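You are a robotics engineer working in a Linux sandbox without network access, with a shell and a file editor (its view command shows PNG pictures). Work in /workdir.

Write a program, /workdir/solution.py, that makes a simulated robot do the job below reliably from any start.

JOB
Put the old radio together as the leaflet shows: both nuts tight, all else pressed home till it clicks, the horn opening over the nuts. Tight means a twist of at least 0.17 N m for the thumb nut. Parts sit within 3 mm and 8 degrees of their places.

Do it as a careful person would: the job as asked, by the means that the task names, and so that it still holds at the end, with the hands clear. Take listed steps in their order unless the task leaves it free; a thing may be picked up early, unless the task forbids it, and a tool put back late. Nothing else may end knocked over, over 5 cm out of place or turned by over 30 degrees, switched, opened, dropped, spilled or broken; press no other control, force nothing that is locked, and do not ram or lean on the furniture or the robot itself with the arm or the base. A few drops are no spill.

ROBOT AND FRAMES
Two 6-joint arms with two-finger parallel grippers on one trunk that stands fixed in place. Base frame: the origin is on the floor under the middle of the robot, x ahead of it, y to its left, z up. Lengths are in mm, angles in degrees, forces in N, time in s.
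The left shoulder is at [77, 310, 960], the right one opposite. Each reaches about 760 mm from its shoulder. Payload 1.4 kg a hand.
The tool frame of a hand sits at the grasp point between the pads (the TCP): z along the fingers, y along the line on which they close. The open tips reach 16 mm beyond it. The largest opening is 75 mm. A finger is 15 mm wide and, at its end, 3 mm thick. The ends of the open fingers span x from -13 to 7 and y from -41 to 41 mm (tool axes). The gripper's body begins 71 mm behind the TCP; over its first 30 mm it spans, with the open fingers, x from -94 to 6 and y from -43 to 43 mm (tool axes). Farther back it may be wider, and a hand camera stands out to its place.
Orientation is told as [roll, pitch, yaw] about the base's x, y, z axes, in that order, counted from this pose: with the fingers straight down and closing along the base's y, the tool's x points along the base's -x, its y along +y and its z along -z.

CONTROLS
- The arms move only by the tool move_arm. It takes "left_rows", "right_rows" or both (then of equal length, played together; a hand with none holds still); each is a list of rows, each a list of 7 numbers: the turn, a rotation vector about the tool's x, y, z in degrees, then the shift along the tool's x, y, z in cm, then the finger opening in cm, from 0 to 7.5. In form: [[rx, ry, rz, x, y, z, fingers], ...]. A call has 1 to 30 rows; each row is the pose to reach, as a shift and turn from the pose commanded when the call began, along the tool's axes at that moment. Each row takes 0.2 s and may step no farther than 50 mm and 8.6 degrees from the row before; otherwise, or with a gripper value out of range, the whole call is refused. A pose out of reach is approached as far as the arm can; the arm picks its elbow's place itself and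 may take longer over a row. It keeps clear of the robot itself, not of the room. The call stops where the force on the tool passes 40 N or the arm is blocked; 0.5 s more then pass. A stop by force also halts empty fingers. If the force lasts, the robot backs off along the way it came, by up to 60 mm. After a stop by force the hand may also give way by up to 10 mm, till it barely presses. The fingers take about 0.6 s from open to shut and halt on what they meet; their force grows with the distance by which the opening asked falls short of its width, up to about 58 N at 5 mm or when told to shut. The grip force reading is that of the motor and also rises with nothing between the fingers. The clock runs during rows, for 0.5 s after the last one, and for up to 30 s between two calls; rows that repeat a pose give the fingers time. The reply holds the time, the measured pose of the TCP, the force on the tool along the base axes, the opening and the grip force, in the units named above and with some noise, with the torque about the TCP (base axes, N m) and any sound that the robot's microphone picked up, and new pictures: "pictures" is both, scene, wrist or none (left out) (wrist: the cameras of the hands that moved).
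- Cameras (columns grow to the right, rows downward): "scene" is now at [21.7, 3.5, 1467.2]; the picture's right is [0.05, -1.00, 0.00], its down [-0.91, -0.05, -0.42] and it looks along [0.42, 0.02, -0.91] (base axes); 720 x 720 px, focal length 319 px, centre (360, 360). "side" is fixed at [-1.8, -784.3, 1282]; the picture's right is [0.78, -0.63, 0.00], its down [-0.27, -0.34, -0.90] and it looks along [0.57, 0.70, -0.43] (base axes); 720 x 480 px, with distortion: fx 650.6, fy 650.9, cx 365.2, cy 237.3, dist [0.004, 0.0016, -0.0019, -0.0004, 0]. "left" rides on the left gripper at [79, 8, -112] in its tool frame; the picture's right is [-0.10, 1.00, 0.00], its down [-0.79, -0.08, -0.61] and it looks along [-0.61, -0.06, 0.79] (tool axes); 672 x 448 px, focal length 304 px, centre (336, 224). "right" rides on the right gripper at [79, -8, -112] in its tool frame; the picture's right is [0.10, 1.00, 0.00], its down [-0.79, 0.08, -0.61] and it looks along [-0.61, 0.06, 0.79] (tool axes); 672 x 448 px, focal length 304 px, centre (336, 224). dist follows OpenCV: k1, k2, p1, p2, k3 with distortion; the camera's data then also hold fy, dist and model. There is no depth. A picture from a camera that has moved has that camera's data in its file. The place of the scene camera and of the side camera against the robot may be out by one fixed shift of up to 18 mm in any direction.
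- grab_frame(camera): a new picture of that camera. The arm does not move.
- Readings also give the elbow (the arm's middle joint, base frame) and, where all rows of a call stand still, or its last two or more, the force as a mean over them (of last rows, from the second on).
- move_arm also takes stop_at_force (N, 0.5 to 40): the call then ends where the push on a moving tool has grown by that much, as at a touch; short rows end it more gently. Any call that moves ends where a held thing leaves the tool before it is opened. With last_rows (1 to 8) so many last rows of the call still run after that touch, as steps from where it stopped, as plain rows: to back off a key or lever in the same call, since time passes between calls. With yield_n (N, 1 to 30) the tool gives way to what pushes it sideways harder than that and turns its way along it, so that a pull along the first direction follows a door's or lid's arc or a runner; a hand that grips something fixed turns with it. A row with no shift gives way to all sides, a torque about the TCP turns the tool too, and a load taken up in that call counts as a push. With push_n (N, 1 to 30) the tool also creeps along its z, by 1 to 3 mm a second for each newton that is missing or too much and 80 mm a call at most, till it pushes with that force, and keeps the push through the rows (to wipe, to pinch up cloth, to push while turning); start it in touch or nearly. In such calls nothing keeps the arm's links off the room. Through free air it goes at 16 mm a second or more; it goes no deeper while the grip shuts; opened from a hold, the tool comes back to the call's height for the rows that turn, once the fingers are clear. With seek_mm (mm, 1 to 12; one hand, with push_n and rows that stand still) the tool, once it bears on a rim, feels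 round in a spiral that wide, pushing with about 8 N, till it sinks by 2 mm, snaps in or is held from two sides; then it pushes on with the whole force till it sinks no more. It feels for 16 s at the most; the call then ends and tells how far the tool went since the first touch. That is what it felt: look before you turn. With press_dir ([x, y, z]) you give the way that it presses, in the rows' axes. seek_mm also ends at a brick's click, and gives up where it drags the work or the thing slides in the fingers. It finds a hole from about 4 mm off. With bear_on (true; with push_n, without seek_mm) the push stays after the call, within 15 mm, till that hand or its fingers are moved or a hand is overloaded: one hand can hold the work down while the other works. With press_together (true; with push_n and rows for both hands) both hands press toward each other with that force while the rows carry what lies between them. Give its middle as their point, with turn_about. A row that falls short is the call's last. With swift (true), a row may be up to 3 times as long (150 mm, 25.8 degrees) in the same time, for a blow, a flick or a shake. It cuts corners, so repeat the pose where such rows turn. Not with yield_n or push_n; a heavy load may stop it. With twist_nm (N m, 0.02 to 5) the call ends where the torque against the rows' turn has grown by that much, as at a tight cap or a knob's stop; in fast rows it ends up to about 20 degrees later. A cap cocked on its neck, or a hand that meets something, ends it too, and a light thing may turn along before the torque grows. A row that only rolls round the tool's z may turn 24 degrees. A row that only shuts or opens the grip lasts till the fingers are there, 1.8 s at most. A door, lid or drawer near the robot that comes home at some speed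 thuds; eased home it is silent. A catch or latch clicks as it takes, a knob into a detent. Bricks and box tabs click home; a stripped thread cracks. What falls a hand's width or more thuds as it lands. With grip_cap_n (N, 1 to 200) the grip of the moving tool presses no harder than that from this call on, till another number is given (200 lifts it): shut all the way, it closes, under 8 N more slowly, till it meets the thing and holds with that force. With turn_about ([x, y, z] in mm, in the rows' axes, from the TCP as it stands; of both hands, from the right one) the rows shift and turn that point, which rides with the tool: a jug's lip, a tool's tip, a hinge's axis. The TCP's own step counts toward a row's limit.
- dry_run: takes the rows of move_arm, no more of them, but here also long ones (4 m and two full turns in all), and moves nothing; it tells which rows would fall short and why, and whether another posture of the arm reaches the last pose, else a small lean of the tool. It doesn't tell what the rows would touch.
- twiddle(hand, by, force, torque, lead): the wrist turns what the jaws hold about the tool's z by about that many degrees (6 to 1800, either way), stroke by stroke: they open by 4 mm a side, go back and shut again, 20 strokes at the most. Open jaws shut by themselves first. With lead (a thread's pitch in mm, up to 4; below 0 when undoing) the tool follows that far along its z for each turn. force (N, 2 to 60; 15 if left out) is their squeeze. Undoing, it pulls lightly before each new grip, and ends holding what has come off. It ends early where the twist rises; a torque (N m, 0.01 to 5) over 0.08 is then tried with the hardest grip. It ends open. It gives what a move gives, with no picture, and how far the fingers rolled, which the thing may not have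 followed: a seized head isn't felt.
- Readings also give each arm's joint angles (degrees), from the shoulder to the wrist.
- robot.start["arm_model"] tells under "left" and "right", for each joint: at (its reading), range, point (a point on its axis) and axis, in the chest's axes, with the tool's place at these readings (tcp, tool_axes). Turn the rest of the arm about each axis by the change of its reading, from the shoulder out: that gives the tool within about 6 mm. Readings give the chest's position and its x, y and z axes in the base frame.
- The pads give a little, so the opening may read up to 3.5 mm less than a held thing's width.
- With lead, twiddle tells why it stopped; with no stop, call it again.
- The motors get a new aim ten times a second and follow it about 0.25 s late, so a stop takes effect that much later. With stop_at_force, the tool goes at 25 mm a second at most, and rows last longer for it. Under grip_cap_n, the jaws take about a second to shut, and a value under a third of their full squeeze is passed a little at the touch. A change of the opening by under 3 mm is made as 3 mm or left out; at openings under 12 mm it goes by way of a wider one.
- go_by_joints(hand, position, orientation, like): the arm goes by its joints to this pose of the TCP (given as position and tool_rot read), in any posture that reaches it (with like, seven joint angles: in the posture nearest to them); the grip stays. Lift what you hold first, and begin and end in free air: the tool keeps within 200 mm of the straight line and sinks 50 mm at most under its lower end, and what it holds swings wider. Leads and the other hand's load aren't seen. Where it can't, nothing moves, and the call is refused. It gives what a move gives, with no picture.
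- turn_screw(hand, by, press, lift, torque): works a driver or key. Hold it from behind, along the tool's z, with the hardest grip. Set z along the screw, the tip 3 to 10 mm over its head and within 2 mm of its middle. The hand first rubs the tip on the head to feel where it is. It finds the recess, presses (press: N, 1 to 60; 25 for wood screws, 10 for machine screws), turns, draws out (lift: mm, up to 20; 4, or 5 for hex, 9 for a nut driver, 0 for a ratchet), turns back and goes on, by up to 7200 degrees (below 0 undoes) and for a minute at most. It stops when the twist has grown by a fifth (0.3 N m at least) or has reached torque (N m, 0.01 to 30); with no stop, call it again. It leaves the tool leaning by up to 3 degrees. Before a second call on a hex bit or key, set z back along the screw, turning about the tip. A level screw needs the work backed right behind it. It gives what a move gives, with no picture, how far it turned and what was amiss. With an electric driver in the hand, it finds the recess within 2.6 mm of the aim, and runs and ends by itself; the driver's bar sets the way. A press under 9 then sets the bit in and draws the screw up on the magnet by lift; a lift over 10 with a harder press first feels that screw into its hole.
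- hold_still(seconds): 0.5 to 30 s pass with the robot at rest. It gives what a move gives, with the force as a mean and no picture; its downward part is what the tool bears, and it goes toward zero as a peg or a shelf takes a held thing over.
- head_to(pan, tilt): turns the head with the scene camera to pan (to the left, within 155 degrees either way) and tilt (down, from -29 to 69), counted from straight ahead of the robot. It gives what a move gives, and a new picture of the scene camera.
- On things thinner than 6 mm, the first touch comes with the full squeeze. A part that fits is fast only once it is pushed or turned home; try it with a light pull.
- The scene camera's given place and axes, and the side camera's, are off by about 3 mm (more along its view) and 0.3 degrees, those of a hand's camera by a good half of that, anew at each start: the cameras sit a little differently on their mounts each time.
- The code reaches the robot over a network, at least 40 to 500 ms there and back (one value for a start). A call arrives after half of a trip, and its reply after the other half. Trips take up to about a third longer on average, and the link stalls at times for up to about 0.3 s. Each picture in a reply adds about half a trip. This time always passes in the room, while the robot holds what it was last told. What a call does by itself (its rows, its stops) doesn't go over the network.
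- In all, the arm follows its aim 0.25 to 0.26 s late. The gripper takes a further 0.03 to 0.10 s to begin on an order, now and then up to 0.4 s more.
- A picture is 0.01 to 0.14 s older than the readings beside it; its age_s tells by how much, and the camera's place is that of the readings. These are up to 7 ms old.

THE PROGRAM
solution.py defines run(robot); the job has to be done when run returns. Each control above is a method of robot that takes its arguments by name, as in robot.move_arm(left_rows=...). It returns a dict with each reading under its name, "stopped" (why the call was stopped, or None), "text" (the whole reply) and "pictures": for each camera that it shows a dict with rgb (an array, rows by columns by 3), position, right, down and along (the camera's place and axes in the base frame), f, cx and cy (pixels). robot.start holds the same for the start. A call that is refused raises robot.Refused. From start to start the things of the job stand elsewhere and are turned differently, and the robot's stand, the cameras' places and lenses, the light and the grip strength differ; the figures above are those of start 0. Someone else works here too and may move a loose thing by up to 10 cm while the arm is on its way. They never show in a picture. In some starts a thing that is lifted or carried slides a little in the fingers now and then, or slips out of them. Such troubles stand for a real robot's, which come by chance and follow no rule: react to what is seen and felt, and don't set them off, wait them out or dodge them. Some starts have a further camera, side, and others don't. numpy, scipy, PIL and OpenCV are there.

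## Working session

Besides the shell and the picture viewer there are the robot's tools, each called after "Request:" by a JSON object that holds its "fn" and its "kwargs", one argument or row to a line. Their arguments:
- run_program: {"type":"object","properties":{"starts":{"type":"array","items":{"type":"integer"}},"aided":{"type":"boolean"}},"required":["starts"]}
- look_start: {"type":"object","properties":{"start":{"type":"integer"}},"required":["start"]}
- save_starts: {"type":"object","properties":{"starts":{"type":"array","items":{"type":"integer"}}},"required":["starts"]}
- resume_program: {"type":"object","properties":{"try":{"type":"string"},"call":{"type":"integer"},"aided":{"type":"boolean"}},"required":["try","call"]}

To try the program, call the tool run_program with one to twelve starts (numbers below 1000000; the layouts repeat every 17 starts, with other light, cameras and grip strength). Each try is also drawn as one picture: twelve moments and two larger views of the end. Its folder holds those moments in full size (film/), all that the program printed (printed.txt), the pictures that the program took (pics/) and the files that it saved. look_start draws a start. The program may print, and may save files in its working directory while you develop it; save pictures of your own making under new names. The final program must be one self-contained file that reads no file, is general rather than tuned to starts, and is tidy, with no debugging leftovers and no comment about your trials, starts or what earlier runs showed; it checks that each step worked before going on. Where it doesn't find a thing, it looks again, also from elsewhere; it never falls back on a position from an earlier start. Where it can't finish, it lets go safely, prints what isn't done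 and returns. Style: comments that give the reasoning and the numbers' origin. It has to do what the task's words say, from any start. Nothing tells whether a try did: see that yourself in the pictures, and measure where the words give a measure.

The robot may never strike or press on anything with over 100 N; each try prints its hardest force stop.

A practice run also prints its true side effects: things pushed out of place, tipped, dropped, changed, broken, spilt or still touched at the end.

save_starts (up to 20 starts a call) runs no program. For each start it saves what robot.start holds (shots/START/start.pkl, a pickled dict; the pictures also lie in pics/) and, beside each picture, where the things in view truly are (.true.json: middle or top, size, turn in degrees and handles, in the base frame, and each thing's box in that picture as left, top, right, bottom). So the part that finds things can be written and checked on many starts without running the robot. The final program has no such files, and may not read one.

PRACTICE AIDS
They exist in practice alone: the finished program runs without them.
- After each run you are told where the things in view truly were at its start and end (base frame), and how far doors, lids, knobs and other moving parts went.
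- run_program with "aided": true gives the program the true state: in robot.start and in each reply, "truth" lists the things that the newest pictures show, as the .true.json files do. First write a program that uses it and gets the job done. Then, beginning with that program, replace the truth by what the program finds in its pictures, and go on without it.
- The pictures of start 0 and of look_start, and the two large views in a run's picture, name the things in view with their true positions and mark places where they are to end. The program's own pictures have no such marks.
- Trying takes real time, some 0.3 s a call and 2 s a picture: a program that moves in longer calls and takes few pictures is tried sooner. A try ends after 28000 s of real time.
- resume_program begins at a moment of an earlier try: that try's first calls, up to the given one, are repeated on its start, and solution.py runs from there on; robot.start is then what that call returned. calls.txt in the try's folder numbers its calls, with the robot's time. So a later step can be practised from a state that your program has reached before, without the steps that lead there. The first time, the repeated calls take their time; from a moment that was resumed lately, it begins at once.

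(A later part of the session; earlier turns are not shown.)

```bash
cd /workdir; cat src/c_vision.py src/d_arm.py
```

```text
# ---------------------------------------------------------------------------------------------
# Seeing. A shape is first matched by its colours, then fitted by its edges.
# ---------------------------------------------------------------------------------------------

# log(red / green), log(green / blue) and log(brightness), each less the table's, so that a
# camera's cast and the light drop out. Mean and spread of the pixels of each material.
PALETTE = [
    (WOOD, 0.8, (0.00, 0.00, -0.02), (0.02, 0.03, 0.10)),
    (WOOD, 0.2, (0.02, 0.01, -0.40), (0.03, 0.04, 0.22)),
    (BRASS, 0.5, (0.01, 0.30, -0.28), (0.05, 0.14, 0.22)),
    (BRASS, 0.2, (0.16, 0.62, -0.78), (0.07, 0.17, 0.18)),
    (BRASS, 0.3, (-0.07, 0.18, 0.08), (0.05, 0.14, 0.20)),
    (BLACK, 0.5, (0.00, 0.00, -1.15), (0.08, 0.15, 0.38)),
    (BLACK, 0.5, (-0.14, -0.25, -0.90), (0.05, 0.08, 0.32)),
    (CHROME, 0.6, (-0.17, -0.27, -0.36), (0.04, 0.06, 0.38)),
    (CHROME, 0.4, (-0.04, -0.07, -0.55), (0.05, 0.08, 0.24)),
    (RED, 1.0, (0.55, -0.19, -0.40), (0.16, 0.08, 0.25)),
    (GREEN, 1.0, (-0.54, -0.01, -0.55), (0.13, 0.07, 0.30)),
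    (BLUE, 1.0, (-0.41, -0.65, -0.45), (0.10, 0.11, 0.30)),
    (BROWN, 0.5, (0.10, -0.08, -0.58), (0.05, 0.07, 0.18)),
    (BROWN, 0.5, (0.13, 0.16, -1.00), (0.07, 0.12, 0.30)),
    (CREAM, 0.65, (-0.13, -0.14, 0.13), (0.04, 0.05, 0.20)),
    (CREAM, 0.35, (-0.05, -0.03, -0.40), (0.03, 0.04, 0.20)),
    (WHITE, 1.0, (-0.20, -0.31, 0.30), (0.03, 0.05, 0.14)),
    (PANEL, 1.0, (-0.15, -0.29, -0.82), (0.04, 0.06, 0.34)),
    (PINE, 1.0, (-0.02, -0.01, 0.09), (0.02, 0.03, 0.06)),
]
# Glossy things partly take on the look of what they mirror: material, look, share.
GLOSS = [(BROWN, CHROME, 0.12), (BROWN, CREAM, 0.12), (BLACK, CHROME, 0.15), (RED, BROWN, 0.15)]


class View:
    """A picture, the pose of its camera (x right, y down, z ahead) and which pixels count."""

    def __init__(self, picture, T=None):
        if T is None:
            axes = np.array([picture[k] for k in ("right", "down", "along")]).T
            T = pose(Rotation.from_matrix(axes).as_matrix(), picture["position"])
        self.T, self.f = T, picture["f"]
        self.centre = np.array([picture["cx"], picture["cy"]]) - 0.5
        self.rgb = cv2.GaussianBlur(picture["rgb"].astype(np.float32), (0, 0), 0.6)
        self.free = np.pad(np.ones(np.array(self.rgb.shape[:2]) - 2, np.uint8), 1)
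        self.tone = self.evidence = None
        # How sharply the picture changes along x and along y, and the product of both, against
        # the sharpest change nearby. A change of hue counts double, as shading hardly alters it.
        grey = self.rgb.mean(2, keepdims=True)
        hues = np.dstack([grey, 1.15 * (self.rgb - grey)])
        along_y, along_x = np.gradient(hues, axis=(0, 1)) / (cv2.blur(grey, (7, 7))[..., None] + 20)
        ridges = np.stack([(along_x ** 2).sum(2), (along_y ** 2).sum(2), (along_x * along_y).sum(2)])
        self.ridges = ridges / (cv2.dilate(ridges[0] + ridges[1], np.ones((5, 5))) + 0.035 ** 2)

    @property
    def eye(self):
        return self.T[:3, 3]

    def project(self, points):
        p = carry(inv(self.T), points)
        return p[..., :2] / np.maximum(p[..., 2:], 20) * self.f + self.centre, p[..., 2]

    def ray(self, pixels):
        flat = (np.asarray(pixels) - self.centre) / self.f
        return unit(np.concatenate([flat, np.ones(flat.shape[:-1] + (1,))], -1) @ self.T[:3, :3].T)

    def on_level(self, pixels, z):
        ray = self.ray(pixels)
        return self.eye + ray * (z - self.eye[2]) / np.minimum(ray[..., 2:], -1e-3)

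    def at(self, image, pixels):
        """The image's values at these pixels, zero outside of it."""
        u, v = np.round(pixels).astype(int).T
        inside = (u >= 0) & (v >= 0) & (u < image.shape[1]) & (v < image.shape[0])
        return (image[v * inside, u * inside].T * inside).T

    def hide_hull(self, points, margin):
        pixels, depth = self.project(points)
        if depth.max() > 20:
            hull = cv2.convexHull(np.round(np.clip(pixels, -5000, 5000)).astype(np.int32))
            cv2.fillConvexPoly(self.free, hull, 0)
            cv2.polylines(self.free, [hull], True, 0, 2 * margin + 1)

    def hide(self, shape, points, margin=1.5, before=np.inf):
        """Leaves out what a thing's points cover, up to the depth `before`, with a margin in mm."""
        pixels, depth = self.project(points)
        some = (depth > 20) & (depth < before) & (self.at(self.free + 1, pixels) > 0)
        if some.any():
            covered = np.zeros_like(self.free)
            covered[tuple(np.round(pixels[some]).astype(int).T[::-1])] = 1
            scale = self.f / max(np.median(depth[some]), 60)
            size = 2 * int(round((margin + 0.5 * shape.fine) * scale)) + 1
            self.free[cv2.dilate(covered, np.ones((size, size))) > 0] = 0

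    def read_colours(self, table_points, wood=None, usual=True):
        """Weighs for each pixel and material how much better it fits than the picture's mix.

        Only the `usual` pixels are asked for that mix and for the table's colour. Gives that
        colour as seen at `table_points`, or `wood` where too few of them show.
        """
        r, g, b = np.log(self.rgb + 8).transpose(2, 0, 1)
        tone = np.dstack([r - g, g - b, np.log(self.rgb.mean(2) + 8)])
        (pixels, depth), usual = self.project(table_points), self.free * usual > 0
        seen = self.at(tone, pixels[(depth > 20) & self.at(usual, pixels)])
        if len(seen) >= 60 or wood is None:
            # Shadows and most things are darker than the table.
            wood = np.median(seen[seen[:, 2] >= np.percentile(seen[:, 2], 35)], 0)
        self.tone = tone - wood
        fits = np.zeros((PINE + 1,) + self.free.shape, np.float32)
        for colour, share, mean, spread in PALETTE:
            off = (((self.tone - np.float32(mean)) / np.float32(spread)) ** 2).sum(2)
            # Student's t with five degrees of freedom forgives glints and mixed pixels.
            fits[colour] += (1 + off / 5) ** -4 * float(share / np.prod(spread))
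        for colour, look, share in GLOSS:
            fits[colour] += share * fits[look]
        fits += 0.05
        some = fits[:, ::4, ::4][:, usual[::4, ::4]]
        mix = np.maximum((some / some.sum(0)).sum(1) / (some.shape[1] + 1), 0.04)
        self.evidence = np.log(0.15 + 0.85 * fits / np.tensordot(mix / mix.sum(), fits, 1))
        return wood

    def cover(self, shape, T, step):
        """The pixels, `step` apart, that the shape covers, the material at each and its point."""
        rays = unit(shape.points - carry(inv(T), self.eye))
        facing = (rays * shape.normals).sum(1)
        # Where chrome mirrors the table it looks like the table.
        mirrored = (rays - 2 * facing[:, None] * shape.normals) @ T[2, :3]
        colours = np.where((shape.colours == CHROME) & (mirrored < -0.04), WOOD, shape.colours)
        points = carry(T, shape.points[facing < 0])
        pixels, depth = self.project(points)
        order = np.argsort(depth)
        cells = np.round(pixels[order] / step).astype(int)
        first = np.unique(cells @ [1, 100000], return_index=True)[1]
        return cells[first] * step, colours[facing < 0][order[first]], points[order[first]]

    def match(self, shape, poses, reach, grain=None):
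        """The best of the poses, each also slid in the picture by up to `reach` mm.

        Gives the pose, the slide in pixels, the sum of the evidence and the agreeing share.
        """
        middle = carry(poses[0], shape.middle)
        scale = self.f / max(self.project(middle)[1], 60)
        step = int(max(1, round(scale * (grain or shape.radius / 20))))
        n = int(np.ceil(reach * scale / step))
        covers = [self.cover(shape, T, step) for T in poses]
        pixels = np.vstack([c[0] for c in covers])
        size = np.array(self.free.shape[::-1])
        low = np.clip(pixels.min(0), -n * step, size) - n * step
        high = np.clip(pixels.max(0), 0, size + n * step) + n * step
        u, v = [np.arange(a, max(b, a + 2 * n * step) + 1, step) for a, b in zip(low, high)]
        inside = np.outer((v >= 0) & (v < size[1]), (u >= 0) & (u < size[0]))
        rows, columns = np.ix_(np.clip(v, 0, size[1] - 1), np.clip(u, 0, size[0] - 1))
        evidence = self.evidence[:, rows, columns] * (self.free[rows, columns] * inside)
        windows = sliding_window_view(evidence, (2 * n + 1, 2 * n + 1), (1, 2))
        # Of equally good slides the shortest is wanted.
        slides = np.stack(np.meshgrid(*[np.arange(-n, n + 1)] * 2), -1)
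        toll = 0.02 * np.linalg.norm(slides, axis=2)
        best = (poses[0], np.zeros(2), -np.inf, 0.0)
        for T, (pixels, colours, _) in zip(poses, covers):
            cells = (pixels - low) // step - n
            some = ((cells >= 0) & (cells < windows.shape[2:0:-1])).all(1)
            each = windows[colours[some], cells[some, 1], cells[some, 0]]
            sums = each.sum(0) - toll
            k = np.unravel_index(sums.argmax(), sums.shape)
            if sums[k] * step ** 2 > best[2]:
                each = each[:, k[0], k[1]]
                share = (each > 0).sum() / max((each != 0).sum(), 0.4 * len(pixels))
                best = (T, slides[k] * step, sums[k] * step ** 2, share)
        return best

    def slid(self, shape, T, slide, how):
        """The pose moved by `slide` pixels: on its "level", "across" the view, or "swung"."""
        middle = carry(T, shape.middle)
        pixel = self.project(middle)[0]
        if how == "level":
            return shift(self.on_level(pixel + slide, middle[2]) - self.on_level(pixel, middle[2])) @ T
        swung = swing(self.ray(pixel), self.ray(pixel + slide), self.eye)
        return swung @ T if how == "swung" else shift(carry(swung, middle) - middle) @ T

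    def weigh(self, shape, T, moves):
        """How well colours and edges bear out the shape after each of these small moves from T."""
        scale = self.f / max(self.project(carry(T, shape.middle))[1], 60)
        step = max(1, scale * shape.radius / 16, 1.5 * scale * shape.fine)
        _, colours, inside = self.cover(shape, T, step)
        outline, normals = shape.edges(carry(inv(T), self.eye))
        nx, ny = unit((normals @ T[:3, :3].T @ self.T[:3, :3])[:, :2]).T

        def spots(points):
            p = (inv(self.T) @ moves)[:, :3] @ np.r_[points.T, np.ones((1, len(points)))]
            u, v = (p[:, :2] / np.maximum(p[:, 2:], 20) * self.f).transpose(1, 0, 2)
            u, v = [np.clip(a + c + 0.5, 0, size - 1).astype(int)
                    for a, c, size in zip((u, v), self.centre, self.free.shape[::-1])]
            return v, u, self.free[v, u]

        v, u, free = spots(inside)
        colour = (self.evidence[colours, v, u] * free).sum(1) * (step / scale) ** 2
        v, u, free = spots(carry(T, outline))
        xx, yy, xy = self.ridges[:, v, u]
        across = xx * nx ** 2 + yy * ny ** 2 + 2 * xy * nx * ny
        edge = (np.maximum(3 * across - 2 * (xx + yy), 0) * free).sum(1) * 2 * shape.fine
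        # 25 square mm of colour or 3 mm of edge count as one piece of evidence.
        return colour / 25 + edge / 3

    def hunt(self, shape, T, frame, spread):
        """The likeliest pose near T and its score; `spread` as in fit().

        Moves are drawn at random, each lot round the best tenth of the last.
        """
        random, spread = np.random.default_rng(0), np.array(spread, float)
        sixes, now = random.normal(0, 1.3, (900, 6)), pose()
        for lot in range(7):
            moves = frame @ shift(sixes[:, 3:] * spread[3:]) @ turn(sixes[:, :3] * spread[:3]) @ inv(frame)
            scores = self.weigh(shape, now @ T, moves @ inv(now)) - 0.5 * (sixes ** 2).sum(1)
            order = np.argsort(-scores)
            best, now = sixes[order[:30]], moves[order[0]]
            mixes = random.normal(0, 1.25 / np.sqrt(30), (270, 30))
            sixes = np.vstack([best, best[:8].mean(0) + mixes @ (best - best.mean(0))])
        return now @ T, scores.max()

    def fit(self, shape, T, frame, spread, widths=(1.5, 1.5, 1.0, 1.0, 0.8, 0.8)):
        """Moves the pose till the shape's edges lie on the picture's.

        spread: how unsure the pose is about (degrees) and along (mm) the axes of `frame`.
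        widths: how far off, in pixels, an edge is sought in each round.
        Gives the pose, the share of the visible edge that was found, and the weight matrix that
        the picture lends to these six moves.
        """
        total, prior = np.zeros(6), 1 / np.array(spread, float) ** 2
        for width in widths:
            points, normals = shape.edges(carry(inv(T), self.eye))
            points, normals = carry(T, points), normals @ T[:3, :3].T
            pixels, depth = self.project(points)
            seen = (depth > 40) & (self.at(self.free, pixels) > 0)
            if seen.sum() < 12:
                return T, 0.0, np.zeros((6, 6))
            points, normals, pixels, depth = points[seen], normals[seen], pixels[seen], depth[seen]
            across = (normals @ self.T[:3, :3])[:, :2]
            steps = np.arange(-3 * width - 0.5, 3 * width + 0.6, 0.5)
            probes = pixels[:, None] + steps[:, None] * unit(across)[:, None]
            rgb = cv2.remap(self.rgb, probes.astype(np.float32), None, cv2.INTER_LINEAR,
                            borderMode=cv2.BORDER_REPLICATE)
            change = rgb[:, 2:] - rgb[:, :-2]
            grey = change.mean(2, keepdims=True)
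            # A change of hue counts double, as shading and glints hardly alter it.
            sharp = grey[..., 0] ** 2 + 4 * ((change - grey) ** 2).mean(2)
            sharp /= (rgb.mean((1, 2))[:, None] + 20) ** 2
            pull = (sharp / (sharp.max(1, keepdims=True) + 0.03 ** 2)) ** 2
            pull *= np.exp(-0.5 * (steps[1:-1] / width) ** 2)
            off, found = (pull @ steps[1:-1]) / (pull.sum(1) + 1e-9), pull.max(1)
            slopes = normals * (self.f / depth / np.linalg.norm(across, axis=1))[:, None]
            slopes = slopes @ frame[:3, :3]
            slopes = np.c_[np.radians(np.cross(carry(inv(frame), points), slopes)), slopes]
            # Errors along an edge go together, so all points count as 40 at most, each good to
            # 0.3 px in the picture and to 0.2 mm in the shape.
            weights = found * min(1, 40 / (found.sum() + 1e-9)) / (0.3 ** 2 + (0.2 * self.f / depth) ** 2)
            weight = slopes.T @ (slopes * weights[:, None])
            move = np.linalg.solve(weight + np.diag(prior), slopes.T @ (weights * off) - prior * total)
            total += move
            T = frame @ shift(move[3:]) @ turn(move[:3]) @ inv(frame) @ T
        return T, np.mean((found > 0.4) & (np.abs(off) < 0.7)), weight


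# ---------------------------------------------------------------------------------------------
# The arms. Joints: swing, shoulder, elbow, wrist pitch, wrist yaw, roll. The lengths and
# ranges are those of robot.start["arm_model"].
# ---------------------------------------------------------------------------------------------

UPPER_ARM, FOREARM, WRIST, HAND = 264.0, np.array([245.0, 0, 60]), 74.0, np.array([44, 0, 166.3])
FINGERS_DOWN = np.diag([-1.0, 1, -1, 1])
STRETCHED = np.degrees(np.arctan2(FOREARM[2], FOREARM[0]))
# Besides the ranges: the elbow grows sluggish within 12 degrees of straight, and near a wrist
# yaw of 90 the pitch and the roll fall into one line.
JOINTS_LOW = np.array([-100, -86, STRETCHED + 12, -88, -78, -118])
JOINTS_HIGH = np.array([100, 116, 170, 88, 78, 118])
# How far each joint's friction lets the command stand off before it follows, in degrees.
JOINT_PLAY = np.array([0.05, 0.18, 0.18, 0.2, 0.24, 0.18])
# The joints as springs, in N m per degree, from the lag behind the command under a known push.
STIFFNESS = np.radians([400, 400, 380, 11.5, 11.5, 11.5])


class Setback(Exception):
    """A step went wrong in a way that another try may mend."""


def about(axis, degrees):
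    """turn() for one of the three axes, quick on large stacks."""
    i, j = (axis + 1) % 3, (axis + 2) % 3
    T = np.zeros(np.shape(degrees) + (4, 4))
    T[..., axis, axis] = T[..., 3, 3] = 1
    T[..., i, i] = T[..., j, j] = np.cos(np.radians(degrees))
    T[..., j, i] = np.sin(np.radians(degrees))
    T[..., i, j] = -T[..., j, i]
    return T


def finger_section(z):
    """A finger is a wedge: its extent along the tool's x, and its thickness, at this z."""
    return -1 - 0.85 * (16 - z), 7.0, np.interp(z, [-49, -18, 16], [25, 6, 3])


def hand_balls():
    """Balls that fill the shut hand and its camera: x, y, z in the tool's frame, the radius,
    and the share of the opening by which each moves along y."""
    balls = []
    for z in (14.5, 11, 7, 2, -4, -11, -18, -27, -38, -50, -62):
        back, front, thick = finger_section(z)
        r = thick / 2
        for x in spaced(back + r, front - r, max(4, (16 - z) / 3)):
            balls += [(x, side * r, z, r, side / 2) for side in (-1, 1)]
    balls += [(x, y, -83, 19, 0) for x, y in grid((-76, -54, -32, -10), (-25, 0, 25))]
    balls += [(x, y, z, 9, 0) for x, y, z in grid((-87, 1), (-36, 36), (-72, -94))]
    balls += [(-44, 0, -120, 38, 0), (-44, 0, -166, 50, 0), (10, 0, -130, 14, 0),
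              (35, 0, -128, 14, 0), (60, 0, -125, 16, 0), (85, 0, -120, 29, 0)]
    return np.array(balls, float)


HAND_BALLS = hand_balls()


def hand_at(gap):
    return HAND_BALLS[:, :3] + np.multiply.outer(gap, np.outer(HAND_BALLS[:, 4], Y))


def hand_hulls(gap):
    """Convex pieces, in the tool's frame, of what the hand hides from its own camera."""
    def section(z, side):
        back, front, thick = finger_section(z)
        return grid((back, front), side * (gap / 2 + np.array([0, thick])), [z])

    return [grid((-94, 8), (-45, 45), (-66, -110))] + [
        np.vstack([section(z, side) for z in zs])
        for side in (-1, 1) for zs in ((16, -18), (-18, -49, -71))]


class Arm:
    """One arm. Joint angles are as the motors read them; tool poses are the calibrated ones."""

    def __init__(self, robot, name):
        self.robot, self.name, self.side = robot, name, 1 if name == "left" else -1
        self.base = np.array([60, 300 * self.side, 960.0])
        self.parked = np.array([55 * self.side, 0, 90, 80, 0, 0.0])
        self.reply, self.gap = robot.start, 75.0
        # The joint angles last aimed at, and the command that was given for them.
        self.aim = self.command = self.q
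        # Where the camera is meant to sit, from the task's figures.
        s = self.side
        axes = np.array([[-0.098 * s, 0.9952, 0], [-0.7868, -0.0773 * s, -0.6124],
                         [-0.6094, -0.0603 * s, 0.7906]]).T
        self.mount = pose(Rotation.from_matrix(axes).as_matrix(), (79, 7.7 * s, -112.3))
        # Calibrated: joint offsets (6), the base's shift, the camera's shift and its turn.
        self.errors = np.zeros(15)
        # The table's colour in this camera; the thing in the hand, and its pose in the tool.
        self.wood = self.held = self.grip = None

    def links(self, q, errors=None):
        """The frames of the elbow, the wrist's pitch joint and the tool."""
        errors = self.errors if errors is None else errors
        q = np.moveaxis(q + errors[:6], -1, 0)
        elbow = (shift(self.base + errors[6:9]) @ about(2, q[0]) @ shift(20 * X) @ about(1, q[1])
                 @ shift(UPPER_ARM * Z) @ about(1, q[2] - 90))
        wrist = elbow @ shift(FOREARM) @ about(1, q[3] - 90)
        return elbow, wrist, (wrist @ shift(-WRIST * Z) @ about(0, q[4]) @ FINGERS_DOWN
                              @ about(2, q[5]) @ shift(HAND))

    def tool(self, q=None, errors=None):
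        return self.links(self.q if q is None else q, errors)[2]

    def camera(self, q, errors=None):
        errors = self.errors if errors is None else errors
        return self.tool(q, errors) @ shift(errors[9:12]) @ self.mount @ turn(errors[12:])

    def joints(self, T, errors=None):
        """The joint angles for tool poses; the elbow comes out near 0 for those out of reach."""
        errors = self.errors if errors is None else errors
        centre, x, z = carry(T, -HAND) - self.base - errors[6:9], T[..., :3, 0], T[..., :3, 2]
        swung = np.arctan2(centre[..., 1], centre[..., 0])
        out = np.stack([np.cos(swung), np.sin(swung), 0 * swung], -1)
        left = np.cross(Z, out)
        yaw = (z * left).sum(-1)
        along = unit(z - left * yaw[..., None])
        ahead = (along * out).sum(-1)
        r, h = (centre * out).sum(-1) - 20 - WRIST * ahead, centre[..., 2] - WRIST * along[..., 2]
        fore = np.linalg.norm(FOREARM)
        cos = (r * r + h * h - UPPER_ARM ** 2 - fore ** 2) / (2 * UPPER_ARM * fore)
        bend = np.arccos(np.clip(cos, -1, 1))
        shoulder = np.arctan2(r, h) - np.arctan2(fore * np.sin(bend), UPPER_ARM + fore * np.cos(bend))
        elbow = bend + np.radians(STRETCHED)
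        pitch = np.arctan2(-along[..., 2], ahead) - shoulder - elbow + np.pi / 2
        x0 = np.cross(left, along)
        roll = np.arctan2((x * np.cross(z, x0)).sum(-1), (x * x0).sum(-1))
        return np.degrees(np.stack([swung, shoulder, elbow * (cos < 1), pitch,
                                    np.arcsin(np.clip(yaw, -1, 1)), roll], -1)) - errors[:6]

    def slack(self, q):
        """Degrees left to the nearest end of a range, as the joint reads and as it stands."""
        off = self.errors[:6]
        return np.minimum(q + np.minimum(off, 0) - JOINTS_LOW,
                          JOINTS_HIGH - q - np.maximum(off, 0)).min(-1)

    def balls(self, q, gap, loaded=False):
        """Centres and radii of balls round hand, wrist, forearm and, if loaded, the held part."""
        elbow, wrist, tool = self.links(q)
        groups = [(carry(tool, hand_at(gap)), HAND_BALLS[:, 3]), (carry(wrist, [(0, 0, 0)]), [55]),
                  (carry(elbow, [(110, 0, 60), (175, 0, 60)]), [48, 48])]
        if loaded:
            points = carry(self.grip, self.held.kind.shape.sparse)
            groups.append((carry(tool, points), np.ones(len(points))))
        return np.concatenate([g[0] for g in groups], -2), np.concatenate([g[1] for g in groups])

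    @property
    def q(self):
        """The joints' readings, by way of the tool's pose, which is given more finely."""
        rot = Rotation.from_euler("xyz", self.reply[self.name + "_tool_rot"], degrees=True)
        read = pose(rot.as_matrix(), self.reply[self.name + "_position"]) @ FINGERS_DOWN
        return self.joints(read, np.zeros(15))

    @property
    def opening(self):
        return self.reply[self.name + "_finger_gap"]

    def play(self, commands, gaps=None, **options):
        """Gives the joints these commands, a row each. Tells whether the call ran through."""
        read = self.tool(np.vstack([self.command, commands]), np.zeros(15))
        moves = inv(read[0]) @ read[1:]
        gaps = np.clip(np.broadcast_to(self.gap if gaps is None else gaps, len(moves)), 0, 75)
        rows = np.c_[turn_of(moves), moves[:, :3, 3] / 10, gaps / 10]
        self.reply = self.robot.move_arm(**{self.name + "_rows": rows.tolist()}, **options)
        self.gap, self.command = gaps[-1], commands[-1]
        # A stop, or a row out of reach, makes the measured pose the commanded one.
        if self.reply["stopped"] or "is now the measured" in self.reply["text"]:
            self.aim = self.command = self.q
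        return not self.reply["stopped"]

    def led(self, path):
        """The commands that take the joints along a path: each leads its joint by its play."""
        lead, leads = np.clip(self.command - self.aim, -JOINT_PLAY, JOINT_PLAY), []
        for step in np.diff(np.vstack([self.aim, path]), axis=0):
            lead = np.clip(lead + 6 * step, -JOINT_PLAY, JOINT_PLAY)
            leads.append(lead)
        return path + leads

    def follow(self, path, free=True, **options):
        """Goes through these joint angles, a row each; `free` if it ends touching nothing."""
        for first in range(0, len(path), 30):
            some = path[first:first + 30]
            commands, self.aim = self.led(some), some[-1]
            if not self.play(commands, **options):
                return False
        if free:
            # What is still missing is sag. Booking the command as if it had been meant for where
            # the arm has got to makes up for that from here on.
            self.aim, self.command = self.q, self.command + self.q - self.aim
        return True

    def paced(self, path, speed):
        """Rows along a closely sampled path that ease in and out, at a share of the top speed."""
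        tools = self.tool(path)
        # A row may take 50 mm and 8.6 degrees; some room is left for the lead.
        effort = np.max([np.linalg.norm(np.diff(tools[:, :3, 3], axis=0), axis=1) / 44,
                         np.linalg.norm(turn_of(inv(tools[:-1]) @ tools[1:]), axis=1) / 7.2,
                         np.abs(np.diff(path, axis=0)).max(1) / 8], 0) / speed
        done = np.r_[0, np.cumsum(effort + 1e-9)]
        steps = np.r_[0.5, np.ones(max(0, int(np.ceil(done[-1] - 1.3)))), 0.6, 0.2, 0]
        marks = np.cumsum(steps) / steps.sum() * done[-1]
        return np.array([np.interp(marks, done, column) for column in path.T]).T

    def travel(self, path, speed=1.0, **options):
        return self.follow(self.paced(np.vstack([self.command, path]), speed), **options)

    def reaching(self, tools):
        """The joint angles for a row of tool poses that starts nearby."""
        path = self.joints(tools)
        # The soft ends of the ranges lie some degrees inside the real ones.
        if self.slack(path).min() < min(-3, self.slack(self.q) - 1):
            raise Setback("the way is out of reach")
        return path

    def straight(self, *poses, speed=0.3, **options):
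        ends = (self.tool(),) + poses
        tools = np.concatenate([line(A, B, 4, 2) for A, B in zip(ends, poses)])
        return self.travel(self.reaching(tools), speed, **options)

    def levers(self, q, point):
        """The joints' torques (6 x 6) per N along, and per N m about, the axes through a point."""
        tools = self.tool(np.vstack([q, q + 0.01 * np.eye(6)]))
        moves = tools[1:] @ inv(tools[0])
        return np.c_[(carry(moves, point) - point) / 1000, np.radians(turn_of(moves))] / np.radians(0.01)

    def bear(self, T, point, force):
        """Aims at the pose T nearby and pushes straight down through `point` with so many N.

        A plain move downward would fold the soft wrist and shove the part sideways. So each joint
        is wound up by just the torque that this force asks of it.
        """
        self.aim = self.joints(T)
        wound = self.aim - force * self.levers(self.aim, point)[:, 2] / STIFFNESS
        wound = np.clip(wound, JOINTS_LOW - (0, 0, 8, 0, 0, 0), JOINTS_HIGH)
        return self.play(self.paced(np.linspace(self.command, wound, 10), 0.5))

    def twist(self, point):
        """The clockwise torque about the upright through `point`, from the wrist's wind-up."""
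        levers, q = self.levers(self.q, point), self.q
        # The stiff joints' friction is worth about 1.5 N m, that of the wrist's 0.04.
        weights = 1 / (JOINT_PLAY * STIFFNESS)
        load = np.linalg.solve((levers.T * weights ** 2) @ levers + np.diag([0.1] * 3 + [10, 10, 1]),
                               levers.T @ (weights ** 2 * STIFFNESS * (self.command - q)))
        return -load[5]

    def fingers(self, gap, **options):
        self.play(np.tile(self.command, (2, 1)), gap, **options)

    def picture(self):
        return self.robot.grab_frame(camera=self.name)["pictures"][self.name]
```

```bash
cd /workdir; cat src/e_bench.py src/f_plan.py
```

```text
# ---------------------------------------------------------------------------------------------
# What is known of the table and all on it, and how the cameras keep that up to date.
# ---------------------------------------------------------------------------------------------

class Thing:
    """T: its pose while it lies loose and is not lost. place: its pose in the cabinet."""

    def __init__(self, kind):
        self.kind, self.T, self.place = kind, None, None


def levelled(T):
    return swing(T[:3, 2], Z, T[:3, 3]) @ T


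class Bench:
    def __init__(self):
        self.things = [Thing(kind) for kind in PARTS + [HOLDER]]
        self.cabinet = self.table = self.wall = self.rim = None
        self.head_error = pose()

    def standing(self, skip=None):
        """The shape and pose of all that stands or lies about."""
        found = [(CABINET, self.cabinet)]
        for thing in self.things:
            T = thing.T if thing.place is None else self.cabinet @ thing.place
            if thing is not skip and T is not None:
                found.append((thing.kind.shape, T))
        return found

    def clearance(self, centres, radii, skip=None, table_grace=0):
        """The least room, up to 30 mm, that each set of balls has."""
        points = centres.reshape(-1, 3)
        radii = np.broadcast_to(radii, centres.shape[:-1]).ravel()
        x, z = points[:, 0], points[:, 2] - self.table
        # The leaflet leans back by 16 degrees; the robot's own stand ends at about x = 130.
        near = np.minimum.reduce([z + table_grace, 0.96 * (self.wall + 0.28 * z - x),
                                  np.maximum(x - 140, points[:, 2] - 1050)]) - radii
        low = np.flatnonzero(z - radii < 280)
        points, radii = points[low], radii[low]
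        for shape, T in self.standing(skip):
            ends = carry(T, grid(*zip(shape.low, shape.high)))
            close = np.arange(len(low))
            for k in (1, 0, 2):
                off = np.abs(points[close, k] - ends[:, k].mean()) - np.ptp(ends[:, k]) / 2
                close = close[off < radii[close] + 30]
            if len(close):
                room = shape.quick_distance(carry(inv(T), points[close])) - radii[close]
                near[low[close]] = np.minimum(near[low[close]], room)
        return np.minimum(near.reshape(centres.shape[:-1]).min(-1), 30)

    def inland(self, points):
        """How far the points lie inside the table's rim."""
        return -(points[..., :2] @ self.rim[:, :2].T + self.rim[:, 2]).max(-1)

    def bare_table(self, eye):
        """Points of the table that nothing should hide from `eye`."""
        points = grid(range(200, int(self.wall), 12), range(-700, 700, 12), [self.table])
        points = points[self.inland(points) > 15]
        rising = (eye - points) / np.maximum(eye[2] - points[:, 2:], 1)
        rays = points[:, None] + np.array([5, 30, 60])[:, None] * rising[:, None]
        return points[self.clearance(rays, 0, table_grace=99) > 10]

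    def grounds(self, view):
        """Which pixels look onto the table, and which onto the panel."""
        pixels = np.stack(np.meshgrid(*map(np.arange, view.free.shape[::-1])), -1)
        below = view.on_level(pixels, self.table)
        on_panel = carry(inv(self.cabinet), view.on_level(pixels, self.cabinet[2, 3]))
        on_panel = (np.abs(on_panel[..., :2]) < (84, 174)).all(-1) & (view.eye[2] > self.cabinet[2, 3])
        return (self.inland(below) > 0) & (below[..., 0] < self.wall - 5) & ~on_panel, on_panel

    @staticmethod
    def mute_greys(view, on_table, on_panel):
        """Floor, leaflet and panel are grey like some of the parts: there only hues count."""
        view.evidence = view.evidence.copy()
        grey = on_panel & (view.tone[..., 2] < -0.3) | ~on_table & ~on_panel
        for colour in (BLACK, CHROME, CREAM, BROWN, PINE):
            view.evidence[colour][grey] = np.minimum(view.evidence[colour][grey], 0)

    # ----- The head camera sees the whole table, to some 3 mm.

    def first_sight(self, picture):
        """Finds the cabinet, and from it the table. Tells whether that worked."""
        view = View(picture)
        ahead = np.array([520, 0, 800])
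        view.read_colours(grid(range(330, 650, 15), range(-450, 450, 15), [740]))
        T, slide = view.match(CABINET, shift(ahead) @ turn(Z, np.arange(0, 360, 6)), 260, 8)[:2]
        T = view.slid(CABINET, T, slide, "level")
        T, slide = view.match(CABINET, T @ turn(Z, grid((0, 180), range(-4, 5, 2)).sum(1)), 15, 2.5)[:2]
        T = view.slid(CABINET, T, slide, "level")
        T, found, _ = view.fit(CABINET, T, T, (0.3, 0.3, 2, 10, 10, 20), [2] * 4 + [1] * 5)
        if found < 0.6:
            return False
        # The cabinet stands level, which takes the tilt out of the camera's given pose.
        self.cabinet, self.head_error = levelled(T), levelled(T) @ inv(T)
        self.table = self.cabinet[2, 3] - PANEL_HEIGHT
        # The leaflets stand behind the cabinet, so 40 mm behind it all is out of bounds.
        self.wall = self.cabinet[0, 3] + CABINET.high[0] + 40
        view.T = self.head_error @ view.T
        points = grid(range(100, 1000, 5), range(-1000, 1000, 5), [self.table])
        wood = view.at(view.evidence[WOOD], view.project(points)[0]).reshape(180, -1) > -0.5
        patches = ndimage.label(ndimage.binary_opening(wood, iterations=2))[0].ravel()
        # A row of parts may cut the wood in two, so all patches near the cabinet belong to it.
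        near = patches[CABINET.distance(carry(inv(self.cabinet), points)) < 120]
        self.rim = ConvexHull(points[np.isin(patches, near[near > 0]), :2]).equations
        return True

    def survey(self, picture):
        """Finds the cabinet and all loose things anew."""
        view = View(picture)
        view.T = self.head_error @ view.T
        view.read_colours(self.bare_table(view.eye))
        T, slide = view.match(CABINET, self.cabinet @ turn(Z, np.arange(-24, 25, 3)), 130, 4)[:2]
        T = view.slid(CABINET, T, slide, "level")
        T, found, _ = view.fit(CABINET, T, T, (0.01, 0.01, 2, 5, 5, 0.01), [2, 2, 1.5, 1, 1])
        if found > 0.45:
            self.cabinet = T
        # A dropped part may lie on the panel, so only what is not plain panel is left out.
        view.hide(CABINET, carry(self.cabinet, CABINET.points[CABINET.colours != PANEL]), 2)
        for thing in self.things:
            if thing.place is not None:
                view.hide(thing.kind.shape, carry(self.cabinet @ thing.place, thing.kind.shape.points), 3)
        on_table, on_panel = self.grounds(view)
        view.read_colours(self.bare_table(view.eye), usual=on_table)
        self.mute_greys(view, on_table, on_panel)
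        levels = np.where(on_panel, self.cabinet[2, 3], np.where(on_table, self.table, np.nan))
        # Large things of a plain colour first: a nut would fit into the brass of any of them.
        order = [HORN, GREEN_COIL, BLUE_COIL, RED_VALVE, GOLD_VALVE, LINK, SILVER_VALVE, BROWN_KNOB,
                 CREAM_KNOB, NUT, HOLDER]
        for thing in sorted(self.things, key=lambda thing: order.index(thing.kind)):
            if thing.place is None:
                thing.T = self.search(view, thing.kind, levels, thing.T)
                if thing.T is not None:
                    view.hide(thing.kind.shape, carry(thing.T, thing.kind.shape.points), 0)

    def search(self, view, kind, levels, last):
        """The pose of the best match for a kind of thing in the head camera's view, or None."""
        shape = kind.shape
        if last is not None:
            _, slide, _, share = view.match(shape, [last], 6)
            if share > 0.62:
                return last if np.abs(slide).max() < 2 else view.slid(shape, last, slide, "level")
        signs = np.maximum(view.evidence[kind.colour], 0) * view.free * np.isfinite(levels)
        signs = cv2.GaussianBlur(signs, (0, 0), 3)
        peaks = np.argwhere((signs == ndimage.maximum_filter(signs, 17)) & (signs > 0.1))
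        peaks = peaks[np.argsort(-signs[tuple(peaks.T)])]
        mark = shape.points[shape.colours == kind.colour].mean(0)
        matches = []
        peaks = [peak for peak in peaks if np.isfinite(levels[tuple(peak)])]
        for v, u in peaks[:16 // len(kind.rests)]:
            for k, rest in enumerate(kind.rests):
                poses = kind.lying(levels[v, u] * Z, 15, [rest])
                poses = shift([view.on_level((u, v), p[2]) - p for p in carry(poses, mark)]) @ poses
                for some in np.array_split(poses, len(poses) // 7 + 1):
                    T, slide, score, _ = view.match(shape, some, 25 + shape.radius / 4)
                    odds = 1 if k < kind.usual else 0.6
                    matches.append((score * odds, view.slid(shape, T, slide, "level"), odds))
        best, tried = (0, None), []
        for _, T, odds in sorted(matches, key=lambda match: -match[0]):
            ends = carry(T, [shape.middle, shape.middle + 20 * Z])
            if len(tried) == 7 or any(np.abs(ends - other).max() < 6 for other in tried):
                continue
            tried.append(ends)
            T, slide, score, share = view.match(shape, self.turned(kind, T, range(-9, 10, 3)), 5)
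            T = view.slid(shape, T, slide, "level")
            T, found, _ = view.fit(shape, T, shift(carry(T, shape.middle)), (0.01, 0.01, 2, 2, 2, 0.01),
                                   (1, 1, 0.8))
            score *= (0.2 + found) * odds
            if share > 0.4 and score > best[0]:
                best = (score, T)
        return best[1]

    @staticmethod
    def turned(kind, T, degrees):
        if kind.round and abs(T[2, 2]) > 0.99:
            return T[None]
        return turn(Z, np.array(degrees), carry(T, kind.shape.middle)) @ T

    # ----- The hand cameras see to some tenths of a mm.

    def look(self, arm):
        """A view of the hand's camera, without the fingers."""
        view = View(arm.picture(), arm.camera(arm.q))
        for hull in hand_hulls(arm.opening):
            view.hide_hull(carry(arm.tool(), hull), 2)
        arm.wood = view.read_colours(self.bare_table(view.eye), arm.wood, self.without(view, arm).free)
        return view

    def without(self, view, arm, shape=None, T=None):
        """The view less the held part, and less all that may hide some of `shape` at T."""
        view = copy.copy(view)
        view.free = view.free.copy()
        if arm.held:
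            held = arm.held.kind.shape
            view.hide(held, carry(arm.tool() @ arm.grip, held.points), 2)
        if shape:
            depth = view.project(carry(T, shape.middle))[1]
            for other, at in self.standing():
                if other is not shape or np.linalg.norm(at[:3, 3] - T[:3, 3]) > 1:
                    points = carry(at, other.points)
                    # Nothing below the panel hides it.
                    lowest = carry(T, shape.middle)[2] - 4 if shape is not CABINET else T[2, 3] + 1
                    view.hide(other, points[points[:, 2] > lowest], 1.5,
                              np.inf if shape is CABINET else depth)
        return view

    def find_cabinet(self, view, arm, degrees):
        """The cabinet's pose as a hand sees it whose camera may point so many degrees wrong.

        Gives also the share of its edges found and the fit's weight, in the camera's axes.
        """
        view, T = self.without(view, arm, CABINET, self.cabinet), self.cabinet
        for spread, reach, grain in [(degrees, 20, 5), (degrees / 4, 8, 2.5)][int(degrees < 1):]:
            turns = turn(grid(*[(-spread, 0, spread)] * 3) @ view.T[:3, :3].T, 1, view.eye)
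            T = view.slid(CABINET, *view.match(CABINET, turns @ T, reach + 3 * spread, grain)[:2], "swung")
        return view.fit(CABINET, T, view.T, [degrees] * 3 + [4 * degrees] * 3,
                        (4, 4, 3, 3, 2, 2, 1.5, 1.5, 1, 1, 0.8, 0.8))

    def find_socket(self, view, arm, at):
        """The cabinet's pose as seen close by, true above all at its point `at`; or None."""
        clear = self.without(view, arm, CABINET, self.cabinet)
        best = (None, 0.4)
        for reach in (0, 8, 25):
            T = self.cabinet
            if reach:
                turns = turn(Z, np.linspace(-reach, reach, 9) / 4, carry(T, at))
                T = clear.slid(CABINET, *clear.match(CABINET, turns @ T, reach, 2)[:2], "level")
            T, found, _ = clear.fit(CABINET, T, T @ shift(at), (0.4, 0.4, 1, 3, 3, 2),
                                    (3, 3, 2, 2, 1.5, 1, 1, 0.8))
            TRACE("socket", clear, CABINET, T, found)
            best = max(best, (T, found), key=lambda fit: fit[1])
            if found > 0.65:
                break
        return best[0]

    def find_loose(self, view, arm, thing, doubt):
        """Corrects a loose thing's pose, unsure by so many mm. Tells whether it was found."""
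        kind, shape = thing.kind, thing.kind.shape
        view = self.without(view, arm, shape, thing.T)
        self.mute_greys(view, *self.grounds(view))

        def settled(T, spread, odds=1.0):
            T, score = view.hunt(shape, T, shift(carry(T, shape.middle)), spread)
            T, found, _ = view.fit(shape, T, shift(carry(T, shape.middle)),
                                   np.minimum(spread, (1, 1, 1, 0.7, 0.7, 0.7)), (1, 1, 0.8))
            share = view.match(shape, [T], 0)[3]
            TRACE("loose", view, shape, T, found, share, score)
            return odds * score, found, share, T

        fits = [settled(thing.T, (0.3, 0.3, doubt, doubt, doubt, 0.3))]
        if doubt > 3 and fits[0][1] < 0.75:
            # It may lie another way than the head camera thought, or lean on a neighbour.
            middle = carry(fits[0][3], shape.middle)
            for k, rest in enumerate(kind.rests):
                poses = kind.lying([*middle[:2], self.level(middle)], 10, [rest])
                T = view.slid(shape, *view.match(shape, poses, 15)[:2], "level")
                fits.append(settled(T, (0.3, 0.3, 5, 4, 4, 0.3), 0.9 if k < kind.usual else 0.75))
            fits.append(settled(max(fits, key=lambda fit: fit[0])[3], (8, 8, 4, 4, 4, 5), 0.75))
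        _, found, share, T = max(fits, key=lambda fit: fit[0])
        if found < 0.75 and found + share < 1:
            return False
        thing.T = T
        return True

    def level(self, point):
        """The height of what lies under a point: the panel or the table."""
        over = (np.abs(carry(inv(self.cabinet), point)[:2]) < (80, 170)).all()
        return self.table + PANEL_HEIGHT * over

    def find_held(self, view, arm):
        """Corrects the held part's pose in the hand. Gives the share of its edges found."""
        shape, tool = arm.held.kind.shape, arm.tool()
        pinch = tool @ shift(5 * Z)
        # Between flat pads it can only slide along them or swivel about the closing line.
        fits = [view.fit(shape, tool @ arm.grip, pinch, (1.5, 3, 2, 1, 2, 1), (3, 2, 2, 1.5, 1, 1, 0.8))]
        if fits[0][1] < 0.6:
            swivels = pinch @ turn(Y, np.arange(-30, 31, 5)) @ inv(pinch) @ tool @ arm.grip
            T = view.slid(shape, *view.match(shape, swivels, 14)[:2], "across")
            fits.append(view.fit(shape, T, pinch, (2, 5, 3, 4, 2, 4), (3, 2, 2, 1.5, 1, 1, 0.8)))
        T, found, _ = max(fits, key=lambda fit: fit[1])
        TRACE("held", view, shape, T, found)
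        if found > 0.3:
            arm.grip = inv(tool) @ T
        return found


# ---------------------------------------------------------------------------------------------
# Planning: which hand takes a part how, whether it has to be laid down on the way, and by which
# route the arm goes. Costs are in no unit; laying a part down and taking it again counts 5.
# ---------------------------------------------------------------------------------------------

# The fingers open this much wider than the part, come from this far back along their own line,
# and a part is lifted or lowered straight by this much.
ROOM, STAND_OFF, LIFT = 14, 55, 35
# To let go of a part that sits in its place, less will do.
RELEASE = 6


def keep_sound_grips(kind):
    """Drops the grips in which, or on the way to which, the hand meets the part elsewhere."""
    def room(gaps, back):
        centres = carry(kind.grips @ shift(-back * Z), hand_at(gaps))
        near = kind.shape.quick_distance(centres.reshape(-1, 3)).reshape(centres.shape[:2])
        return (near - HAND_BALLS[:, 3]).min(1)

    sound = room(kind.widths + 1, 0) > -0.6
    for back in range(0, STAND_OFF, 9):
        sound &= room(kind.widths + ROOM, back) > 2.5
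    kind.grips, kind.widths, kind.costs = kind.grips[sound], kind.widths[sound], kind.costs[sound]


for _kind in set(PARTS):
    keep_sound_grips(_kind)


def squared(kind, T):
    """The same pose of a round part, spun so that its y axis is level if it lies."""
    if not kind.round or abs(T[2, 2]) > 0.9:
        return T
    return T @ turn(Z, np.degrees(np.arctan2(T[2, 1], T[2, 0])))


def reach_cost(arm, tools, back=STAND_OFF):
    """How hard it is for the arm to be at these poses, above them and back from them."""
    slack = np.min([arm.slack(arm.joints(T))
                    for T in (tools, shift(LIFT * Z) @ tools, tools @ shift(-back * Z))], 0)
    return np.where(slack > 0, 2.5 * np.exp(-np.maximum(slack, 0) / 6), np.inf)


def room_cost(bench, arm, thing, tools, widths, room, back, table_grace):
    """How near the hand comes to other things at these poses and on its way there and back."""
    stages = [(tools @ shift(-way * Z), widths + room, way / 8) for way in back * np.r_[0, 0.2, 0.5, 1]]
    stages += [(shift(way * Z) @ tools, widths, way / 8) for way in (0, LIFT / 2, LIFT)]
    near = np.min([bench.clearance(*arm.balls(arm.joints(T), gap), thing, table_grace) - spare
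                   for T, gap, spare in stages], 0)
    return np.where(near > 1, 8 / np.maximum(near, 1), np.inf)


def table_grips(kind, T, level):
    """The spins and grips by which a part that lies like T can be taken, with their costs."""
    spins, grips = grid(range(len(kind.spins)), range(len(kind.grips))).astype(int).T
    tools = T @ kind.spins[spins] @ kind.grips[grips]
    some = tools[:, 2, 2] < 0.2
    spins, grips, tools = spins[some], grips[some], tools[some]
    heights = carry(tools, hand_at(kind.widths[grips] + ROOM))[..., 2] - HAND_BALLS[:, 3] - level
    height, camera = heights.min(1), carry(tools, (79, 0, -112))[:, 2] - level
    # Pads that close aslant shove the part, and a camera near the table sees depths badly.
    costs = (np.minimum((tools[:, 2, 1] / 0.2) ** 2, 2.5) + np.maximum(90 - camera, 0) / 40
             + 4 / np.maximum(height, 1))
    return spins[height > 1], grips[height > 1], costs[height > 1]


class Stop:
    """A pose at which a part is taken or left, and for each hand and grip the best way to."""

    def __init__(self, T, grip_count):
        self.T, self.checked = T, False
        self.costs, self.spins = np.full((2, grip_count), np.inf), np.zeros((2, grip_count), int)

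    def note(self, hand, spins, grips, costs):
        self.costs[hand] = np.inf
        order = np.argsort(-costs)
        self.costs[hand, grips[order]], self.spins[hand, grips[order]] = costs[order], spins[order]


class Planner:
    def __init__(self, bench, arms):
        self.bench, self.arms, self.random = bench, arms, np.random.default_rng(0)

    def weigh(self, arm, thing, T, spins, grips, costs, room=ROOM, back=STAND_OFF):
        tools = T @ thing.kind.spins[spins] @ thing.kind.grips[grips]
        costs = costs + reach_cost(arm, tools, back)
        some = np.isfinite(costs)
        if some.any():
            costs[some] += room_cost(self.bench, arm, thing, tools[some],
                                     thing.kind.widths[grips[some]], room, back, 30 * (room == ROOM))
        return costs

    def on_table(self, thing, T):
        kind = thing.kind
        stop = Stop(squared(kind, T), len(kind.grips))
        spins, grips, costs = table_grips(kind, stop.T, self.bench.level(carry(T, kind.shape.middle)))
        for hand, arm in enumerate(self.arms):
            stop.note(hand, spins, grips, self.weigh(arm, thing, stop.T, spins, grips, costs))
        stop.checked = True
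        return stop

    def at_seat(self, thing, T):
        kind = thing.kind
        stop = Stop(T, len(kind.grips))
        spins, grips = grid(range(len(kind.spins)), range(len(kind.grips))).astype(int).T
        # The camera has to see the panel from above.
        camera = carry(T @ kind.spins[spins] @ kind.grips[grips], (79, 0, -112))[:, 2]
        camera = camera - self.bench.cabinet[2, 3]
        base = kind.costs[grips] + np.where(camera > 15, np.maximum(70 - camera, 0) / 30, np.inf)
        for hand, arm in enumerate(self.arms):
            if kind is NUT:
                costs = self.weigh(arm, thing, T, spins, grips, base, RELEASE, 0)
                costs = stroke_costs(costs.reshape(len(kind.spins), -1)).ravel()
            else:
                costs = self.weigh(arm, thing, T, spins, grips, base, RELEASE, 30)
            stop.note(hand, spins, grips, costs)
        return stop

    def spare_places(self, thing):
        """Stops on the free table, weighed by reach alone as yet."""
        bench, kind, stops = self.bench, thing.kind, []
        spots = grid(range(250, int(bench.wall), 40), range(-560, 561, 40), [bench.table])
        spots = spots[bench.inland(spots) > 45]
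        for rest in kind.rests[:kind.usual]:
            poses = (shift(spots)[:, None] @ kind.lying((0, 0, 0), 20, [rest])).reshape(-1, 4, 4)
            poses = poses @ inv(rest) @ squared(kind, rest)
            outline = kind.shape.sparse[::len(kind.shape.sparse) // 40 + 1]
            room = bench.clearance(carry(poses, outline), 0, thing, table_grace=99)
            poses, room = poses[room > 16], room[room > 16]
            spins, grips, base = table_grips(kind, squared(kind, rest), 0)
            least = np.full(len(kind.grips), np.inf)
            np.minimum.at(least, grips, base)
            spins, grips, base = [a[base < least[grips] + 0.3] for a in (spins, grips, base)]
            tools = poses[:, None] @ (kind.spins[spins] @ kind.grips[grips])
            new = [Stop(T, len(kind.grips)) for T in poses]
            for hand, arm in enumerate(self.arms):
                costs = base + reach_cost(arm, tools) + 30 / room[:, None]
                for stop, row in zip(new, costs):
                    stop.note(hand, spins, grips, row)
            stops += new
        return stops

    def next_move(self, thing, seat, shunned):
        """The first move of the cheapest way to the seat: hand, grip, from, to, whether final.

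        shunned: an extra cost for each hand and grip, for those that went wrong before.
        """
        first, last = self.on_table(thing, thing.T), self.at_seat(thing, seat)
        take, fit = first.costs + shunned, last.costs + shunned
        best, target = take + fit, last
        if best.min() > 9:
            stops = self.spare_places(thing)
            costs = np.array([stop.costs for stop in stops])
            for _ in range(200):
                # What it costs from each spare place on, directly or by way of one more.
                direct = (costs + fit).min((1, 2))
                onward = 5 + (costs + direct[:, None, None]).min(0)
                rest = np.minimum(direct, (costs + onward).min((1, 2)))
                total = take + 5 + costs + rest[:, None, None]
                k = total.min((1, 2)).argmin()
                if total[k].min() >= best.min():
                    break
                used = [k]
                if rest[k] < direct[k]:
                    hand, grip = np.unravel_index((costs[k] + onward).argmin(), onward.shape)
                    used.append((costs[:, hand, grip] + direct).argmin())
                if all(stops[i].checked for i in used):
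                    best, target = total[k], stops[k]
                    break
                for i in used:
                    if not stops[i].checked:
                        stops[i] = self.on_table(thing, stops[i].T)
                        costs[i] = np.maximum(costs[i], stops[i].costs)
        if not np.isfinite(best.min()):
            return None
        hand, grip = np.unravel_index(best.argmin(), best.shape)
        spins = thing.kind.spins
        TRACE("plan", thing, hand, grip, best.min(), take[hand, grip], target.costs[hand, grip], target is last)
        return (hand, grip, first.T @ spins[first.spins[hand, grip]],
                target.T @ spins[target.spins[hand, grip]], target is last)

    def route(self, arm, goal, spare=0):
        """Joint angles on a clear way to `goal`: the straight one, bent as little as needs be."""
        start = arm.q
        share = (1 - np.cos(np.linspace(0, np.pi, 36))) / 2
        straight = start + share[:, None] * (goal - start)
        waves = np.sin(np.pi * np.outer(share, (1, 2, 3))) / (1, 2, 4)

        def shortfall(paths):
            centres, radii = arm.balls(paths, arm.gap, arm.held is not None)
            room = self.bench.clearance(centres, radii + spare, arm.held)
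            gone = np.linalg.norm(centres - centres[:, :1], axis=-1).max(-1)
            left = np.linalg.norm(centres - centres[:, -1:], axis=-1).max(-1)
            # Near its ends the way need not be freer than they are.
            wanted = np.minimum(np.minimum(room[:, :1] + 0.12 * gone, room[:, -1:] + 0.12 * left), 24)
            slack = arm.slack(paths)
            tight = np.minimum(np.minimum(slack[:, :1], slack[:, -1:]), 2) - slack
            return np.maximum(wanted - 2 - room, 0).max(1) + np.maximum(tight, 0).max(1)

        bend, worst = np.zeros((3, 6)), shortfall(straight[None])[0]
        for attempt in range(25):
            if worst == 0:
                break
            bends = bend + self.random.normal(0, 1, (16, 3, 6)) * (4, 5, 5, 6, 6, 8)
            if attempt == 0:
                # Drawing back the shoulder and raising the forearm lifts the hand.
                bends[:] = 0
                bends[:, 0, 1:4] = grid((0, -6, -14, -26), (0, -6, -14, -26)) @ [[1, 0, 0.5], [0, 1, -0.5]]
            short = shortfall(straight + waves @ bends)
            k = np.argmin(short + 0.01 * np.abs(bends).sum((1, 2)))
            if short[k] < worst:
                bend, worst = bends[k], short[k]
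        if worst > 6:
            raise Setback("no clear way for the arm")
        return straight + waves @ bend


def stroke_costs(costs):
    """For a nut the costs by spin and grip go by how far the hand can then turn it clockwise."""
    free, run = np.isfinite(costs), np.zeros(costs.shape)
    worst, going = np.where(free, costs, 0), free
    for steps in range(1, 10):
        going = going & np.roll(free, steps, 0)
        run, worst = run + going, np.where(going, np.maximum(worst, np.roll(costs, steps, 0)), worst)
    return np.where(run >= 3, 0.3 * worst + 16 / np.maximum(run, 1), np.inf)
```

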